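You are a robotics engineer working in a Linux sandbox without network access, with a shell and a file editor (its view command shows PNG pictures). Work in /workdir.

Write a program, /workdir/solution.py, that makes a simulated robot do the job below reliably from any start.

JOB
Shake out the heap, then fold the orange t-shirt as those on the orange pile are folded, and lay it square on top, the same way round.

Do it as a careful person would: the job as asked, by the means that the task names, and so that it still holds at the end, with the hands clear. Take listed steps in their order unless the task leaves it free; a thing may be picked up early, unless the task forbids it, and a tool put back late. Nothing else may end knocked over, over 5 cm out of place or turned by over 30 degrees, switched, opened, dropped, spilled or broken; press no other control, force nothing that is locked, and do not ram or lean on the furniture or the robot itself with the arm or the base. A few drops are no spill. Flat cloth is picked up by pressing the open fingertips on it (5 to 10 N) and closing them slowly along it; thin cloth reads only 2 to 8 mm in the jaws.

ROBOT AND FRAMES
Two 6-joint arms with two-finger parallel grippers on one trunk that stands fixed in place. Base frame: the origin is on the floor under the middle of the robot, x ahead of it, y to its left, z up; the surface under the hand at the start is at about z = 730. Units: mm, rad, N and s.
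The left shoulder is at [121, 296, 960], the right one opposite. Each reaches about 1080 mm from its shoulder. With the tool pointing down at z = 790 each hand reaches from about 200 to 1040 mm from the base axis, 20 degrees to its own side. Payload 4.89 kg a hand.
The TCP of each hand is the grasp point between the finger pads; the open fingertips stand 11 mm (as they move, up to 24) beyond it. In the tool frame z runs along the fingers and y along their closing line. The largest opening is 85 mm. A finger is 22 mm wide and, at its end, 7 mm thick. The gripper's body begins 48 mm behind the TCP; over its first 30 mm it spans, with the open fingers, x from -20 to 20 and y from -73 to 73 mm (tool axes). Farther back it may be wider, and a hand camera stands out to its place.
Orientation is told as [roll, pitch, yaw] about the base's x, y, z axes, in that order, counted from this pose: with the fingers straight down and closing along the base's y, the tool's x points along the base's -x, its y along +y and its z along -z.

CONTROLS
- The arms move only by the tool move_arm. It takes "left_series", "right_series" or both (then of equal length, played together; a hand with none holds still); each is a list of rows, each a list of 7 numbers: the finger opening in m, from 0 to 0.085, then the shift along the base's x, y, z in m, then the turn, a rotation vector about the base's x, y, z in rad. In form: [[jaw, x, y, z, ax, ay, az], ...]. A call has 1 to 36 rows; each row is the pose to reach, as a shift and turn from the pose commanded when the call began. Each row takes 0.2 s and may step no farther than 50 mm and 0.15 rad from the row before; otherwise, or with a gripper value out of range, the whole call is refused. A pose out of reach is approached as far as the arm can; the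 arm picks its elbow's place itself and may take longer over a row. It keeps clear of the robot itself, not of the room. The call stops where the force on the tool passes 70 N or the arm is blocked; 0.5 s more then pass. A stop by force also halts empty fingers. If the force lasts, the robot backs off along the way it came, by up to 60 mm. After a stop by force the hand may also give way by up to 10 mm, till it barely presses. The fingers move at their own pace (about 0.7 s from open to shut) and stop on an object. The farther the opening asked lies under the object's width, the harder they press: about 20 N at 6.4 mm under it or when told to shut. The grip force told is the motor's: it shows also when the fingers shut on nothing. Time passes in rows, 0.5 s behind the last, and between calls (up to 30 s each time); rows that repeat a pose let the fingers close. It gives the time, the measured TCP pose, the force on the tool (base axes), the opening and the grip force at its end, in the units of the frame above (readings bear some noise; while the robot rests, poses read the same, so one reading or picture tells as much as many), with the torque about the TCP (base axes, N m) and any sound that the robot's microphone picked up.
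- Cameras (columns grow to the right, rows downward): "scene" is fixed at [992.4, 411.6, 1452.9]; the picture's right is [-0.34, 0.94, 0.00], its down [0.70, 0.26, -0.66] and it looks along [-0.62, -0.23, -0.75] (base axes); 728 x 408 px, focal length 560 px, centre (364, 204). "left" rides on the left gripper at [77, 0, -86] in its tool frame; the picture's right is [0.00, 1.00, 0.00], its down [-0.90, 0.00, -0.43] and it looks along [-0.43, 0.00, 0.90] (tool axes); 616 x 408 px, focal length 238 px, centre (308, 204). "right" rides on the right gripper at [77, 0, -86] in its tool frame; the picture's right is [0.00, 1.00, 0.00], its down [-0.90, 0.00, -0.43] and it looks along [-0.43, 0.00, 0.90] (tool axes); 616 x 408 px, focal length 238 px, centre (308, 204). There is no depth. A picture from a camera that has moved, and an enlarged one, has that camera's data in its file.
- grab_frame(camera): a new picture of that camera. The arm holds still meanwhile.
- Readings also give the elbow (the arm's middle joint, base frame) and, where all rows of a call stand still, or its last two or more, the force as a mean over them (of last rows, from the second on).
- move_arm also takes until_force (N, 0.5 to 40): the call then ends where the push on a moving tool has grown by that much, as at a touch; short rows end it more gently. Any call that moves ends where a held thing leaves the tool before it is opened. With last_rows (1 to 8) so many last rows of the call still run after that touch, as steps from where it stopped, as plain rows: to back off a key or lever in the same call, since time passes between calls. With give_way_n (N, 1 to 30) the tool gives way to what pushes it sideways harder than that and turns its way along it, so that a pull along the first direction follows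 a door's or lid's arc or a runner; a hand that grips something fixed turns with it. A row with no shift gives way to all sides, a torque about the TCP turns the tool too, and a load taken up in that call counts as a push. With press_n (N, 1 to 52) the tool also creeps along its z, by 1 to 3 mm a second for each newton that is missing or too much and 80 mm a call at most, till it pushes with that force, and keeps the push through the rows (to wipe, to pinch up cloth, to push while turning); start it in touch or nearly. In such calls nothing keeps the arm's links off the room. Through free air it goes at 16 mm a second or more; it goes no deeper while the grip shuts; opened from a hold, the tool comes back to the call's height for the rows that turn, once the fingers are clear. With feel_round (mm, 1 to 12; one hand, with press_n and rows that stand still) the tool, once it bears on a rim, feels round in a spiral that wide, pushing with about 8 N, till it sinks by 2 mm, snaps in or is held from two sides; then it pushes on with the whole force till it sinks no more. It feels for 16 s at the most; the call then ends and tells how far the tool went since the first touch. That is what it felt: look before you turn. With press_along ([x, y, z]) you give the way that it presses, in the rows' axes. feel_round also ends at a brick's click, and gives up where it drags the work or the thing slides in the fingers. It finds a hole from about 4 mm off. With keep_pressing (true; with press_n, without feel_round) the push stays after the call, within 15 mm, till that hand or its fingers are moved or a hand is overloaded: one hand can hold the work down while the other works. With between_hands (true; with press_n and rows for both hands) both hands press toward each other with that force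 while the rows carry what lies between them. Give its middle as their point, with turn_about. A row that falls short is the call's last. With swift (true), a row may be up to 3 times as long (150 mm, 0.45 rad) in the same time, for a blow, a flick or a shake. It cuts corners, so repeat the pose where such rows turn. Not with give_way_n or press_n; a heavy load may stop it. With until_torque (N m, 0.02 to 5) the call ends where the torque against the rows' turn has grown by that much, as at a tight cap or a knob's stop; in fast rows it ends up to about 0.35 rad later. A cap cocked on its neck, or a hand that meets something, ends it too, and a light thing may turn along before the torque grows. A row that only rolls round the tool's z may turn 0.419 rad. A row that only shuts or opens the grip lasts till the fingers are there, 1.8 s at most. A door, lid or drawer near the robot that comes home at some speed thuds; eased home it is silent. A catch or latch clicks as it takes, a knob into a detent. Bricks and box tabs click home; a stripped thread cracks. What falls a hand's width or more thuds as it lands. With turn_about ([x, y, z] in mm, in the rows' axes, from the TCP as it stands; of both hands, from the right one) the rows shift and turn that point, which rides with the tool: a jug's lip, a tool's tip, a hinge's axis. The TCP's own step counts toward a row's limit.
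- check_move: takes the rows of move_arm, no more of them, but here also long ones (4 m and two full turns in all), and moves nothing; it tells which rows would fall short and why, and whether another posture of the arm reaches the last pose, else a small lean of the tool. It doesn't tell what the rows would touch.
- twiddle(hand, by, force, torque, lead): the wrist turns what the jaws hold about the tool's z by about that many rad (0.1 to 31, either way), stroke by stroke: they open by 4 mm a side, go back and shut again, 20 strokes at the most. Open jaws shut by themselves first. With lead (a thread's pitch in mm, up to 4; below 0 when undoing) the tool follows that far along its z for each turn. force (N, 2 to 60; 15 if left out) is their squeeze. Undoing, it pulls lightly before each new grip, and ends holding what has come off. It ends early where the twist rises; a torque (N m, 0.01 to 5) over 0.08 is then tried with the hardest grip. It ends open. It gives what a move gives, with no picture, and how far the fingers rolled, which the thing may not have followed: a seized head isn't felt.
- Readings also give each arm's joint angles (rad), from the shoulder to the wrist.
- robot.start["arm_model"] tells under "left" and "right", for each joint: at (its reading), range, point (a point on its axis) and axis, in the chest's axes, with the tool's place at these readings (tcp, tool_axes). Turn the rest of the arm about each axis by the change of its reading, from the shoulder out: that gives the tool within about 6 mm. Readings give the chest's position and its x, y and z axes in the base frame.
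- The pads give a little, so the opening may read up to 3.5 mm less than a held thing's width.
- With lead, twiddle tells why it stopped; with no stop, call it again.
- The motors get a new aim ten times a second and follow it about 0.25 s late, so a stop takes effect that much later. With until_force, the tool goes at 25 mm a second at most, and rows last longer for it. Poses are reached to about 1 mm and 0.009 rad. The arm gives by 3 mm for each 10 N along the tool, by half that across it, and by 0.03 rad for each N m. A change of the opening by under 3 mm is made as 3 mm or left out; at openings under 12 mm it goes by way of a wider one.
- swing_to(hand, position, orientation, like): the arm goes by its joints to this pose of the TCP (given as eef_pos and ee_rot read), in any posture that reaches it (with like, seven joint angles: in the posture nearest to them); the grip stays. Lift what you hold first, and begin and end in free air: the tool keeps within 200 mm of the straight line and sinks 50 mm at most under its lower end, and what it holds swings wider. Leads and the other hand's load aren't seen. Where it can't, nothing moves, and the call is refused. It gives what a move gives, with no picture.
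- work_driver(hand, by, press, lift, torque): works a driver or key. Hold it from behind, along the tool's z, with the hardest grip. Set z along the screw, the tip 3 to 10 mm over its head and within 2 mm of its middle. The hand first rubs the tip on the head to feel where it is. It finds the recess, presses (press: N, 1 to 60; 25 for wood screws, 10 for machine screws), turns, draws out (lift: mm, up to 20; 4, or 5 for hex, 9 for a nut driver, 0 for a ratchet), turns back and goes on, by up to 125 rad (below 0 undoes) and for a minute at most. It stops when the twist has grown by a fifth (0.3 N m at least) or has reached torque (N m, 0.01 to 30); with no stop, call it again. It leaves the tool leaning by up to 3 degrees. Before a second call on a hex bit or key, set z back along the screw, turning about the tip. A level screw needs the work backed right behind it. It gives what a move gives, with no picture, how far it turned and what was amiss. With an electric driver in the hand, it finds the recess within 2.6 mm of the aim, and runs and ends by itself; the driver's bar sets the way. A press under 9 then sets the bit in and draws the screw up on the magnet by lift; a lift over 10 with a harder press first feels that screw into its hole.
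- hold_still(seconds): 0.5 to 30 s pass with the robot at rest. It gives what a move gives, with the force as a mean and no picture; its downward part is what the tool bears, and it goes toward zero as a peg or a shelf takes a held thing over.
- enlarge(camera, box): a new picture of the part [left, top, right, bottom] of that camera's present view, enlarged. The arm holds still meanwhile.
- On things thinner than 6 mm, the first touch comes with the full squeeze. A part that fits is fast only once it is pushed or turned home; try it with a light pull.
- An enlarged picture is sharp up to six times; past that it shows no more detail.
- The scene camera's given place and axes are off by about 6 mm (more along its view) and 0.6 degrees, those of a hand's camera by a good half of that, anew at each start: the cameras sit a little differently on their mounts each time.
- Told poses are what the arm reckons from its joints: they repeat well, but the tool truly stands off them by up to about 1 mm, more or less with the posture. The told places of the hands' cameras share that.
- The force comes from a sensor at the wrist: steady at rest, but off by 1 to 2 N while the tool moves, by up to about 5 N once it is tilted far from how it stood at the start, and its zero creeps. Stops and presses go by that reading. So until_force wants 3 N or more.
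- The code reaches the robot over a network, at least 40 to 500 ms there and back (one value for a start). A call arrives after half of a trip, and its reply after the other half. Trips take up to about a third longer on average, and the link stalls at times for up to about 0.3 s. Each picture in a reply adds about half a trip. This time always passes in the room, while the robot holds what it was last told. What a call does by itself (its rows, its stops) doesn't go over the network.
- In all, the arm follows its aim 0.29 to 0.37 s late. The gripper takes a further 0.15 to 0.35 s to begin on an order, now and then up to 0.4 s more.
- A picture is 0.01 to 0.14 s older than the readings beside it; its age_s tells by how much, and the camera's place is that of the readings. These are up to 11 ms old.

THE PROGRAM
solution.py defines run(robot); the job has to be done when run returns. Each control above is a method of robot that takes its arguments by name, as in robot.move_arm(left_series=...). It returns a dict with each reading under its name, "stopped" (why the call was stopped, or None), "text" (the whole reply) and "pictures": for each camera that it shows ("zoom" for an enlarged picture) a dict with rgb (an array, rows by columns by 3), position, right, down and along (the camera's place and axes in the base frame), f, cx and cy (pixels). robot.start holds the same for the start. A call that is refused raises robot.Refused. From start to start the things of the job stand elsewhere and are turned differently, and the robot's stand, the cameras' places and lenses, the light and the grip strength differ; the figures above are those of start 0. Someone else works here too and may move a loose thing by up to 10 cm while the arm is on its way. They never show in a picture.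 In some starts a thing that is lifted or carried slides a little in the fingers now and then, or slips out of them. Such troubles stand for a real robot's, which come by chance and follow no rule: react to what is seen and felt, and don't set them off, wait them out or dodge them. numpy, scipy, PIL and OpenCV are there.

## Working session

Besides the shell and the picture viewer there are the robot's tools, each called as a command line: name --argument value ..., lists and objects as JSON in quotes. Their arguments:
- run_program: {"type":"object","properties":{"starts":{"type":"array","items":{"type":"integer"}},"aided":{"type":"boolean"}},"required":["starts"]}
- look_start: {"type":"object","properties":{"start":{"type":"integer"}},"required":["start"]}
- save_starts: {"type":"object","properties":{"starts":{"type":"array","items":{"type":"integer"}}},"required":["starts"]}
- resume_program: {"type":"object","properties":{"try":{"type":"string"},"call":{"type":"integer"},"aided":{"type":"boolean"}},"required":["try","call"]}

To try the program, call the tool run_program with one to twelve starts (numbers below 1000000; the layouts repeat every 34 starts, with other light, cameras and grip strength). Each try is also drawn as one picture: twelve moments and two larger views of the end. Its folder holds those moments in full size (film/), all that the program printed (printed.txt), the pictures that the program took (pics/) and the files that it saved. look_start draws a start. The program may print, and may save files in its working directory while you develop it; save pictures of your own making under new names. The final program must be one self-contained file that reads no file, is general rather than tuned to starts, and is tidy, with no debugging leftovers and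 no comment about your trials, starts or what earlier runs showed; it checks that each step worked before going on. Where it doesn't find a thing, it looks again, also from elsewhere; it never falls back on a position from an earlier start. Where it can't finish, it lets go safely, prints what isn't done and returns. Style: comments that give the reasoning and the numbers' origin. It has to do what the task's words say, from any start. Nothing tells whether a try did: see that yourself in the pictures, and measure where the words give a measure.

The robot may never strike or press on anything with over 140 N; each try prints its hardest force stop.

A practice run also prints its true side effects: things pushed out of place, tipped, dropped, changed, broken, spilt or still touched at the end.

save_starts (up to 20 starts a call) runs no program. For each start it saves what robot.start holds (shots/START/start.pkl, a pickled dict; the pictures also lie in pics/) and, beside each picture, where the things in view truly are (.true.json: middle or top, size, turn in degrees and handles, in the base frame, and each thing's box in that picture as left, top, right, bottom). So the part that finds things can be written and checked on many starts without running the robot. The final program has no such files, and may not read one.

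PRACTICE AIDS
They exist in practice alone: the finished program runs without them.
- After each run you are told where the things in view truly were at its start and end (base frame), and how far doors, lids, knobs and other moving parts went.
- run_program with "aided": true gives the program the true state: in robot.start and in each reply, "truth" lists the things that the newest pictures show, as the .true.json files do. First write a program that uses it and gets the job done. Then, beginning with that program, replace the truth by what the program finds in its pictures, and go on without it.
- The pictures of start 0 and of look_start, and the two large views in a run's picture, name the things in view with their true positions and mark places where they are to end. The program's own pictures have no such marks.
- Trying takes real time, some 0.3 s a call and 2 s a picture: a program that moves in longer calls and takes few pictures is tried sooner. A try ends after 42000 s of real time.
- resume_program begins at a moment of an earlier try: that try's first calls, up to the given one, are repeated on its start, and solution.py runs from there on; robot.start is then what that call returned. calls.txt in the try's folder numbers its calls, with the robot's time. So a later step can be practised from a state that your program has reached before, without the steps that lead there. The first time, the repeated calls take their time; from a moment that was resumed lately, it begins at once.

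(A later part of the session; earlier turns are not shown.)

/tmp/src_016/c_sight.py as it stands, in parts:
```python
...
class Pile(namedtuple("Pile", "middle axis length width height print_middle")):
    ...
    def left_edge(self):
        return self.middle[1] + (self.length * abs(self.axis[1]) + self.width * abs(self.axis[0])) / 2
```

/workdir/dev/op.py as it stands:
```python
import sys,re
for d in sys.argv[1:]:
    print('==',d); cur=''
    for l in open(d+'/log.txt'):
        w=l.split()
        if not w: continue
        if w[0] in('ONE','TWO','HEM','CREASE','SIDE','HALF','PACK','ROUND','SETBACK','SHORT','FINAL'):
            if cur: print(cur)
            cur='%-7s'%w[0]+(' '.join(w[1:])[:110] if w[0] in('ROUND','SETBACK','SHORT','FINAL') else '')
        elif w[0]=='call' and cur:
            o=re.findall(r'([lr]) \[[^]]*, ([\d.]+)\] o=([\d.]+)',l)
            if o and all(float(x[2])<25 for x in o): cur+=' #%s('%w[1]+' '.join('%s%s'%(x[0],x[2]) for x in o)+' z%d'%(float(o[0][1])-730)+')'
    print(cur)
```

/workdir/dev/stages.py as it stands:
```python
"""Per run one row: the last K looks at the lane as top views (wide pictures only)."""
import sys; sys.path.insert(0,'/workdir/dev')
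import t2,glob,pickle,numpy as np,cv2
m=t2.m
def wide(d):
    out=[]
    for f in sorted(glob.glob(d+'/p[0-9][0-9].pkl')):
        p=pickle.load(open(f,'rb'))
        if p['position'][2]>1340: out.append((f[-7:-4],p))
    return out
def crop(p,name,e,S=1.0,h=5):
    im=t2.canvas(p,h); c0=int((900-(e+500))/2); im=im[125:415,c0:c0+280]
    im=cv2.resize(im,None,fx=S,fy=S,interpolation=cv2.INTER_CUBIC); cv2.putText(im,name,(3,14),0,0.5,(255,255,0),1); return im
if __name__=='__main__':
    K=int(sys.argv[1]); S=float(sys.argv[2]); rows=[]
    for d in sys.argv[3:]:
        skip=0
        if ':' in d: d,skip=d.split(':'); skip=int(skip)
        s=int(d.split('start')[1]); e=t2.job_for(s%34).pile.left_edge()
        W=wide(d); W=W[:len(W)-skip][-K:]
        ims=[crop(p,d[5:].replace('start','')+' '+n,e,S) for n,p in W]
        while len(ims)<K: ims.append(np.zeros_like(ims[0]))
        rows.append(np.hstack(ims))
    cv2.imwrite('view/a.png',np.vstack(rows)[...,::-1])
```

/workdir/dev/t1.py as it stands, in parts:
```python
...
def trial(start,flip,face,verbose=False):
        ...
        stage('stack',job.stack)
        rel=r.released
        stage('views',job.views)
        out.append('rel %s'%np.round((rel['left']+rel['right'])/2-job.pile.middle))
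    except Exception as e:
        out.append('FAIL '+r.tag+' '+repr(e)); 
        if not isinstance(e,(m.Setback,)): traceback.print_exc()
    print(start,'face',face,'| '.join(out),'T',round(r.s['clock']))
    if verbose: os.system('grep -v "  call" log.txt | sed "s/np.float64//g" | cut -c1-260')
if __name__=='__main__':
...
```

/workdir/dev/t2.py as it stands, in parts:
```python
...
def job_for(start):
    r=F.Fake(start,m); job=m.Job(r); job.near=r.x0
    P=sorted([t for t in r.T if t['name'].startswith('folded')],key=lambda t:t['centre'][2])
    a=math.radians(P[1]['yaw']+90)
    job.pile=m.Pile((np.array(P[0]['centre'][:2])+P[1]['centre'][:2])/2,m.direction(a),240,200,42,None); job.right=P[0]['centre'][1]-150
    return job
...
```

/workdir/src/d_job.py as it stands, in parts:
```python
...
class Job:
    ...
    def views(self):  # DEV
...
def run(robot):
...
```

```bash
cd /workdir; python3 dev/op.py runs/017_start* | cut -c1-200; for d in runs/017_start*; do echo == $d; grep -E "^(HALF|travel|PACK|side:|hem |FINAL|ROUND)" $d/log.txt | sed 's/np.float64//g; s/array//g' | cut -c1-120; done
```

```text
== runs/017_start121
ONE     #15(l3.3 z6)
TWO     #21(l4.1 r2.2 z5) #22(l3.7 r2.2 z381) #23(r3.0 z381) #24(l3.7 r2.2 z372) #25(l3.7 r2.2 z10)
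TWO     #30(l3.0 r2.2 z2) #31(l3.0 r2.2 z383) #32(r2.2 z381) #33(l3.0 r2.2 z373) #34(l3.0 r2.2 z12)
HEM     #39(l3.3 r3.3 z2) #40(l3.3 r3.3 z459) #41(l3.3 r3.3 z9)
CREASE  #46(l3.3 r4.8 z2) #47(l3.3 r4.1 z353) #48(l3.3 r3.0 z11)
SIDE    #53(r2.2 l2.2 z2) #54(l2.2 r2.2 z10)
HALF    #59(l3.3 r3.3 z5) #60(l3.3 r3.3 z21)
PACK    #67(l4.4 r4.4 z11) #68(l4.1 r4.1 z307) #70(l4.1 r4.4 z54)
FINAL  overhang far, left, near, right [7.1, 26.3, 9.8, 20.5] print shift [16.7, 1.5] bulge 25.7 6848
ROUND  the shirt does not lie square on the pile #79(l4.4 z46)
ONE     #85(l3.3 z3)
TWO     #91(l3.7 r3.7 z5) #92(l3.7 r3.3 z382) #93(r3.3 z381) #94(l3.7 r3.3 z372) #95(l3.7 r3.3 z10)
TWO     #100(l2.2 r3.7 z2) #101(l2.2 r3.3 z383) #102(r3.3 z380) #103(l2.2 r3.3 z373) #104(l2.2 r3.3 z11)
HEM     #109(l3.0 r3.3 z3) #110(l3.0 r3.3 z459) #111(l3.0 r3.3 z10)
HEM     #116(l3.3 r3.3 z2) #117(l3.3 r3.0 z458) #118(l3.3 r3.0 z10)
CREASE  #123(l4.4 r5.9 z3) #124(l4.1 r3.7 z351) #125(l4.4 r3.7 z9)
SIDE    #130(r3.0 l3.0 z2) #131(l3.0 r3.0 z9)
HALF    #136(l3.3 r0.0 z5) #138(r2.2 z6) #139(l3.3 r2.2 z22)
PACK    #146(l4.8 r4.8 z13) #147(l4.4 r4.8 z317) #149(l4.4 r4.8 z55)
FINAL  overhang far, left, near, right [-3.1, 5.8, 18.7, 4.4] print shift [3.6, 8.2] bulge 9.1 6780
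== runs/017_start130
ONE     #15(l1.9 z5)
TWO     #21(l3.5 r2.4 z4) #22(l3.5 r2.4 z382) #23(r2.4 z382) #24(l3.5 r2.4 z373) #25(l3.5 r2.4 z11)
TWO     #30(l2.9 r2.4 z3) #31(l2.9 r1.9 z382) #32(r2.4 z382) #33(l2.9 r1.9 z372) #34(l2.9 r1.9 z11)
HEM     #39(l3.2 r1.9 z2) #40(l3.2 r1.9 z459) #41(l3.2 r1.9 z10)
CREASE  #46(l3.2 r3.2 z2) #47(l3.2 r2.9 z353) #48(l3.2 r2.9 z11)
SIDE    #53(r2.4 l2.4 z2) #54(l2.4 r2.4 z10)
HALF    #59(l3.2 r1.3 z4) #60(l3.5 r1.3 z21)
PACK   
ROUND  the pack is not square
ONE     #70(l0.0 z7) #72(l0.0 z8) #74(l4.5 z8)
ONE     #80(l2.9 z3)
ONE     #86(l2.4 z2)
TWO     #92(l2.4 r1.9 z2) #93(l2.4 r1.9 z382) #94(r1.9 z382) #95(l2.4 r1.9 z371) #96(l2.4 r1.9 z10)
TWO     #101(l2.4 r1.9 z4) #102(l2.4 r1.9 z382) #103(r1.9 z383) #104(l2.4 r1.9 z372) #105(l2.4 r1.9 z10)
HEM     #110(l2.4 r3.2 z2) #111(l2.4 r3.2 z459) #112(l2.4 r3.2 z10)
CREASE  #117(l3.2 r2.9 z2) #118(l2.9 r2.9 z355) #119(l2.9 r2.9 z11)
SIDE    #124(r2.4 l1.9 z3) #125(l1.9 r2.4 z10)
HALF    #130(l1.6 r1.6 z5) #131(l1.6 r1.6 z21)
PACK    #138(l0.0 r0.0 z9) #140(l1.9 r0.0 z9) #142(r0.0 z23)
ROUND  the fingers shut on nothing
SETBACKTraceback (most recent call last):
== runs/017_start139
ONE     #15(l2.1 z4)
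TWO     #21(l2.9 r2.3 z4) #22(l2.9 r2.3 z383) #23(r2.3 z381) #24(l2.9 r2.3 z372) #25(l2.9 r2.3 z11)
HEM     #30(l2.3 r2.3 z3) #31(l2.3 r2.3 z459) #32(l2.3 r2.3 z10)
CREASE  #37(l3.6 r4.7 z2) #38(l3.6 r4.4 z353) #39(l3.6 r4.4 z10)
ROUND  the first fold is not straight
ONE     #47(l2.9 z4)
TWO     #53(l3.1 r2.3 z3) #54(l3.1 r2.3 z382) #55(r2.3 z383) #56(l3.1 r2.3 z372) #57(l3.1 r2.3 z10)
TWO     #62(l2.3 r2.3 z2) #63(l2.3 r2.3 z383) #64(r2.3 z382) #65(l2.3 r2.3 z373) #66(l2.3 r2.3 z11)
HEM     #71(l2.3 r2.3 z2) #72(l2.3 r2.3 z459) #73(l2.3 r2.3 z10)
HEM     #78(l3.1 r2.3 z2) #79(l3.1 r2.3 z459) #80(l3.1 r2.3 z10)
CREASE  #85(l5.7 r3.9 z3) #86(l3.1 r3.1 z353) #87(l3.1 r3.1 z10)
SIDE    #92(r2.3 l5.7 z2) #93(l3.9 r2.3 z10)
HALF    #98(l2.1 r2.1 z6) #99(l2.1 r2.1 z22)
PACK    #106(l5.7 r2.9 z14) #107(l4.7 r2.3 z307) #109(l5.2 r2.3 z58)
FINAL  overhang far, left, near, right [9.0, 7.0, 13.0, 1.0] print shift [23.9, 1.8] bulge 12.0 6756
ROUND  the shirt does not lie square on the pile
SETBACKTraceback (most recent call last):
== runs/017_start140
ONE     #15(l3.2 z6)
TWO     #21(l3.6 r2.0 z4) #22(l3.6 r1.5 z382) #23(r1.5 z381) #24(l3.6 r1.5 z372) #25(l3.6 r1.5 z10)
TWO     #30(l2.7 r2.4 z4) #31(l2.4 r2.4 z383) #32(r2.4 z380) #33(l2.7 r2.4 z372) #34(l2.7 r2.4 z11)
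HEM     #39(l3.2 r2.4 z2) #40(l3.2 r2.4 z459) #41(l3.2 r2.4 z10)
CREASE  #46(l4.1 r6.0 z2)
SHORT  left [312.8, 621.4, 1087.2] [347.2, 375.7, 924.5] 's z of: [2.443, -3.491]; right joints allow a turn about th
SHORT  right [312.8, 230.0, 1087.2] [721.2, 285.0, 922.6] 's z of: [2.443, -3.491]; right joints allow a turn about t #47(l4.1 r0.0 z195)
ROUND  stopped in row 6 (right hand): the held thing left the tool; the commanded pose is now the measured one
ONE     #55(l2.0 z3)
TWO     #61(l2.7 r2.4 z3) #62(l2.7 r2.4 z382) #63(r2.4 z381) #64(l2.7 r2.4 z372) #65(l2.7 r2.4 z10)
TWO     #70(l2.7 r2.4 z2) #71(l2.7 r2.0 z382) #72(r2.0 z383) #73(l2.7 r2.0 z372) #74(l2.7 r2.0 z10)
HEM     #79(l3.6 r2.4 z2) #80(l3.2 r2.4 z459) #81(l3.2 r2.4 z10)
CREASE  #86(l4.8 r6.5 z2) #87(l4.1 r2.7 z355) #88(l4.1 r2.7 z10)
SIDE    #93(r3.2 l2.7 z3) #94(l2.7 r3.2 z10)
HALF    #99(l2.4 r2.7 z5) #100(l2.4 r2.7 z21)
PACK    #107(l0.0 r3.2 z10) #109(l0.0 z16) #111(l0.0 z18)
ROUND  the fingers shut on nothing
SETBACKTraceback (most recent call last):
SHORT  left [480.0, 625.0, 1080.0] [671.6, 271.0, 789.1] ow 4: the arm would meet the other arm; short by 61.0 mm and
SHORT  right [800.0, 305.0, 744.0] [524.3, 269.6, 936.2] ow 4: the arm would meet the other arm; short by 61.0 mm and
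== runs/017_start147
ONE     #15(l3.4 z6)
TWO     #21(l3.4 r1.9 z4) #22(l3.4 r1.9 z382) #23(r1.9 z382) #24(l3.4 r1.9 z371) #25(l3.4 r1.9 z10)
TWO     #30(l3.0 r2.7 z4) #31(l3.0 r2.7 z383) #32(r2.7 z381) #33(l3.0 r2.7 z372) #34(l3.0 r2.7 z11)
HEM     #39(l2.7 r2.3 z3) #40(l2.7 r2.3 z458) #41(l2.7 r2.3 z10)
CREASE  #46(l3.0 r4.9 z3) #47(l3.0 r3.0 z355) #48(l3.0 r3.0 z12)
SIDE    #53(r3.0 l3.0 z3) #54(l3.0 r3.0 z9)
HALF    #59(l2.7 r3.0 z4) #60(l2.7 r2.7 z21)
PACK    #67(l1.9 r5.3 z11) #68(l1.9 r4.9 z315) #70(l1.9 r4.9 z54)
FINAL  overhang far, left, near, right [3.8, 19.8, 2.7, 39.5] print shift [8.4, -12.8] bulge 12.6 5708
ROUND  the shirt does not lie square on the pile #79(l3.0 z47)
ONE     #85(l2.3 z4)
TWO     #91(l2.7 r2.3 z5) #92(l2.7 r2.3 z382) #93(r2.3 z381) #94(l2.7 r2.3 z371) #95(l2.7 r2.3 z10)
TWO     #100(l2.7 r2.3 z2) #101(l2.7 r2.3 z382) #102(r2.3 z382) #103(l2.7 r2.3 z372) #104(l2.7 r2.3 z10)
HEM     #109(l3.0 r2.7 z3) #110(l3.0 r2.7 z457) #111(l3.0 r2.7 z9)
HEM     #116(l2.3 r1.9 z2) #117(l2.3 r1.9 z459) #118(l1.9 r1.5 z10)
CREASE  #123(l4.2 r4.9 z2) #124(l3.4 r4.2 z353) #125(l3.4 r4.6 z10)
SIDE    #130(r2.7 l2.3 z3) #131(l2.3 r2.7 z10)
HALF    #136(l3.0 r1.9 z4) #137(l2.7 r1.9 z21)
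PACK    #144(l6.5 r6.1 z10) #145(l5.3 r5.3 z308) #147(l5.7 r5.7 z56)
FINAL  overhang far, left, near, right [-1.0, 8.9, 7.9, -3.0] print shift [6.0, 4.8] bulge 9.9 6064
== runs/017_start148
ONE     #15(l2.3 z6)
TWO     #21(l3.6 r2.7 z6) #22(l3.6 r2.7 z382) #23(r2.7 z382) #24(l3.6 r2.7 z372) #25(l3.6 r2.7 z10)
TWO     #30(l3.1 r2.3 z4) #31(l3.1 r2.3 z383) #32(r2.3 z381) #33(l3.1 r2.3 z373) #34(l3.1 r2.3 z11)
HEM     #39(l3.1 r3.6 z2) #40(l3.1 r3.6 z459) #41(l3.1 r3.1 z9)
CREASE  #46(l3.6 r3.6 z3) #47(l3.1 r3.1 z353) #48(l3.1 r3.1 z10)
SIDE    #53(r2.7 l2.3 z2) #54(l2.3 r2.3 z10)
HALF   
SHORT  left [686.1, 133.8, 748.1] [688.9, 132.5, 756.1] 2.456, 1.695, 0.724]; right_elbow: [288.9, -213.0, 1251.8]; l #59(l0.0 r2.3 z15) #61(l0.0 z6) #63(l0.0 z12)
ROUND  the fingers shut on nothing
TWO     #71(l2.3 r2.1 z2) #72(l2.3 r2.1 z383) #73(r2.1 z380) #74(l2.3 r2.1 z373) #75(l2.3 r2.1 z11)
TWO     #80(l4.4 r3.1 z5) #81(l4.0 r3.1 z383) #82(r3.1 z381) #83(l4.0 r3.1 z373) #84(l4.0 r3.1 z11)
HEM     #89(l3.1 r3.1 z2) #90(l3.1 r3.1 z458) #91(l3.1 r3.1 z10)
HEM     #96(l3.1 r3.1 z2) #97(l3.1 r3.1 z459) #98(l3.1 r3.1 z10)
CREASE  #103(l3.1 r3.1 z2) #104(l3.1 r2.7 z353) #105(l3.1 r2.7 z10)
SIDE    #110(r2.3 l2.7 z3) #111(l2.7 r2.3 z9)
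HALF    #116(l3.6 r4.0 z5) #117(l3.6 r4.0 z22)
PACK    #124(l5.2 r5.2 z12) #125(l4.0 r4.4 z302) #127(l4.0 r4.4 z57)
FINAL  overhang far, left, near, right [-1.8, -0.6, 6.2, 19.9] print shift [11.7, 4.4] bulge 12.3 6320
== runs/017_start121
hem [636.0, 222.0] [632.0, 524.0] collar [317.0, 310.3] misfit 6.7 length 323.2 False
hem [764.0, 240.0] [762.0, 540.0] collar [329.6, 402.4] misfit 1.3 length 433.6 True
side: length 443.0 crease -3.0 1.5 out hem 72.7 out sleeve 161.2
side: length 438.5 crease -3.3 0.9 out hem -2.8 out sleeve -0.3
HALF 440.2 166.6 0.9 {'left': ([688.97638967, 217.96913265]), 'right': ([558.52637165, 221.9719452 ])} {'left': ((-0.006
travel 395.2 pull 170
PACK 219.9 172.7 0.9
FINAL overhang far, left, near, right [7.1, 26.3, 9.8, 20.5] print shift [16.7, 1.5] bulge 25.7 6848
ROUND the shirt does not lie square on the pile
hem [706.0, 260.0] [650.0, 556.0] collar [328.2, 387.0] misfit 7.2 length 350.4 False
hem [760.0, 252.0] [754.0, 554.0] collar [326.6, 375.5] misfit 1.3 length 431.3 False
hem [354.0, 564.0] [360.0, 260.0] collar [775.5, 403.7] misfit 2.1 length 418.6 True
side: length 436.1 crease -4.2 0.6 out hem 72.4 out sleeve 148.0
side: length 440.4 crease -2.1 1.0 out hem -5.5 out sleeve -5.4
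HALF 442.4 162.7 0.9 {'left': ([591.03643617, 230.01873794]), 'right': ([475.09755376, 224.00691548])} {'left': ((0.0060
travel 402.0 pull 130
PACK 229.6 163.3 0.9
FINAL overhang far, left, near, right [-3.1, 5.8, 18.7, 4.4] print shift [3.6, 8.2] bulge 9.1 6780
== runs/017_start130
hem [636.0, 244.0] [636.0, 550.0] collar [314.3, 334.4] misfit 6.7 length 327.7 False
hem [766.0, 264.0] [764.0, 558.0] collar [324.0, 419.3] misfit 1.8 length 441.1 True
side: length 450.6 crease -5.3 2.2 out hem 82.4 out sleeve 168.5
side: length 447.4 crease -3.9 2.3 out hem -0.5 out sleeve -0.4
HALF 449.5 170.7 0.9 {'left': ([682.00823239, 230.16240201]), 'right': ([549.68213854, 231.86725172])} {'left': ((-0.038
travel 408.3 pull 190
PACK 233.0 205.3 0.8
ROUND the pack is not square
hem [606.0, 220.0] [648.0, 520.0] collar [314.2, 475.8] misfit 8.3 length 330.2 True
hem [756.0, 240.0] [766.0, 550.0] collar [328.8, 397.2] misfit 3.6 length 432.2 True
side: length 441.9 crease -2.9 1.8 out hem 85.0 out sleeve 164.5
side: length 442.1 crease -0.9 1.1 out hem -0.1 out sleeve -2.1
HALF 444.0 168.0 0.9 {'left': ([691., 232.]), 'right': ([560.88, 226.  ])} {'left': ((0.0), (-0.20000000000000007)), 'ri
travel 397.2 pull 170
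PACK 240.0 170.0 0.9
ROUND the fingers shut on nothing
== runs/017_start139
hem [642.0, 180.0] [614.0, 492.0] collar [320.9, 403.1] misfit 6.2 length 314.3 True
hem [758.0, 142.0] [754.0, 460.0] collar [321.9, 301.6] misfit 1.6 length 434.1 True
side: length 444.9 crease -13.5 2.1 out hem 76.0 out sleeve 157.6
ROUND the first fold is not straight
hem [628.0, 178.0] [608.0, 496.0] collar [291.2, 390.5] misfit 6.6 length 331.2 False
hem [764.0, 168.0] [756.0, 458.0] collar [324.9, 301.3] misfit 2.6 length 435.2 False
hem [350.0, 476.0] [366.0, 178.0] collar [782.7, 348.1] misfit 2.8 length 425.2 True
side: length 442.3 crease -3.6 0.7 out hem 79.9 out sleeve 146.3
side: length 443.3 crease -1.8 0.8 out hem -9.2 out sleeve -8.3
HALF 445.6 161.1 0.9 {'left': ([597.30091875, 125.86442634]), 'right': ([475.06742584, 127.85742155])} {'left': ((0.0299
travel 407.2 pull 30
PACK 220.4 163.1 0.9
FINAL overhang far, left, near, right [9.0, 7.0, 13.0, 1.0] print shift [23.9, 1.8] bulge 12.0 6756
ROUND the shirt does not lie square on the pile
== runs/017_start140
hem [606.0, 234.0] [596.0, 552.0] collar [288.6, 354.4] misfit 5.5 length 314.8 False
hem [764.0, 234.0] [760.0, 554.0] collar [324.0, 405.9] misfit 1.6 length 438.1 True
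ROUND stopped in row 6 (right hand): the held thing left the tool; the commanded pose is now the measured one
hem [622.0, 240.0] [602.0, 546.0] collar [293.3, 439.0] misfit 7.0 length 322.0 False
hem [760.0, 248.0] [772.0, 542.0] collar [323.9, 409.4] misfit 2.2 length 442.3 True
side: length 454.8 crease -2.5 1.4 out hem 87.6 out sleeve 171.7
side: length 450.5 crease -5.5 1.9 out hem -1.7 out sleeve -5.3
HALF 452.3 171.2 0.9 {'left': ([688.98651945, 213.86242462]), 'right': ([555.0056035 , 217.86187936])} {'left': ((-0.028
travel 409.4 pull 170
PACK 224.7 175.2 0.9
ROUND the fingers shut on nothing
== runs/017_start147
hem [676.0, 198.0] [624.0, 510.0] collar [350.9, 279.3] misfit 5.9 length 308.3 False
hem [778.0, 180.0] [782.0, 478.0] collar [349.4, 362.8] misfit 1.3 length 432.0 True
side: length 456.8 crease -4.0 1.8 out hem 79.6 out sleeve 163.7
side: length 453.4 crease -4.4 1.7 out hem -4.7 out sleeve -8.9
HALF 455.0 165.9 0.9 {'left': ([682.02740334, 171.83623216]), 'right': ([552.39244697, 183.82036068])} {'left': ((-0.043
travel 419.5 pull 150
PACK 228.3 168.6 0.9
FINAL overhang far, left, near, right [3.8, 19.8, 2.7, 39.5] print shift [8.4, -12.8] bulge 12.6 5708
ROUND the shirt does not lie square on the pile
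hem [680.0, 206.0] [682.0, 510.0] collar [357.3, 423.5] misfit 6.1 length 330.2 False
hem [820.0, 190.0] [802.0, 496.0] collar [375.0, 313.5] misfit 1.7 length 437.0 False
hem [368.0, 528.0] [376.0, 222.0] collar [805.0, 387.2] misfit 1.2 length 433.2 True
side: length 443.6 crease -4.7 0.7 out hem 77.1 out sleeve 150.8
side: length 446.8 crease -3.6 1.7 out hem -3.3 out sleeve -1.9
HALF 448.6 169.1 0.9 {'left': ([605.26190584, 177.9505333 ]), 'right': ([477.09894765, 171.94880887])} {'left': ((0.0105
travel 409.5 pull 90
PACK 220.4 167.5 0.9
FINAL overhang far, left, near, right [-1.0, 8.9, 7.9, -3.0] print shift [6.0, 4.8] bulge 9.9 6064
== runs/017_start148
hem [630.0, 134.0] [622.0, 440.0] collar [312.6, 224.8] misfit 6.4 length 319.5 False
hem [756.0, 174.0] [768.0, 476.0] collar [331.9, 346.8] misfit 1.2 length 430.7 True
side: length 447.7 crease -1.5 0.9 out hem 80.4 out sleeve 167.7
side: length 448.5 crease -2.3 1.2 out hem -0.9 out sleeve -3.6
HALF 450.1 168.2 0.9 {'left': ([684.95758376, 133.8692545 ]), 'right': ([556.49017493, 139.88200208])} {'left': ((-0.027
ROUND the fingers shut on nothing
hem [636.0, 170.0] [612.0, 484.0] collar [312.4, 230.9] misfit 7.7 length 326.1 False
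hem [750.0, 150.0] [758.0, 462.0] collar [329.1, 339.7] misfit 1.3 length 426.2 False
hem [344.0, 496.0] [354.0, 184.0] collar [778.0, 369.5] misfit 1.0 length 430.0 True
side: length 441.5 crease -4.5 1.5 out hem 82.7 out sleeve 157.6
side: length 439.3 crease -3.0 1.1 out hem -9.9 out sleeve -8.1
HALF 441.7 162.3 0.9 {'left': ([597.1033297 , 143.97412364]), 'right': ([471.1520936 , 142.00629792])} {'left': ((0.0053
travel 396.4 pull 40
PACK 214.0 166.0 0.9
FINAL overhang far, left, near, right [-1.8, -0.6, 6.2, 19.9] print shift [11.7, 4.4] bulge 12.3 6320
```

```bash
cd /workdir; cat > dev/all.py <<'E'
"""all.py SCALE COLS run...: every lane look of the runs, as top views."""
import sys; sys.path.insert(0,'/workdir/dev')
import stages as S,t2,numpy as np,cv2
sc=float(sys.argv[1]); cols=int(sys.argv[2]); ims=[]
for d in sys.argv[3:]:
    s=int(d.split('start')[1]); e=t2.job_for(s%34).pile.left_edge()
    ims+=[S.crop(p,d[5:].replace('start','')+' '+n,e,sc) for n,p in S.wide(d)[3:]]
    while len(ims)%cols: ims.append(np.zeros_like(ims[0]))
cv2.imwrite('view/a.png',np.vstack([np.hstack(ims[i:i+cols]) for i in range(0,len(ims),cols)])[...,::-1])
E
python3 dev/all.py 0.8 8 runs/017_start121 runs/017_start130 runs/017_start139; cp view/a.png view/b.png;  python3 dev/all.py 0.8 8 runs/017_start140 runs/017_start147 runs/017_start148
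```

```text
(no output)
```

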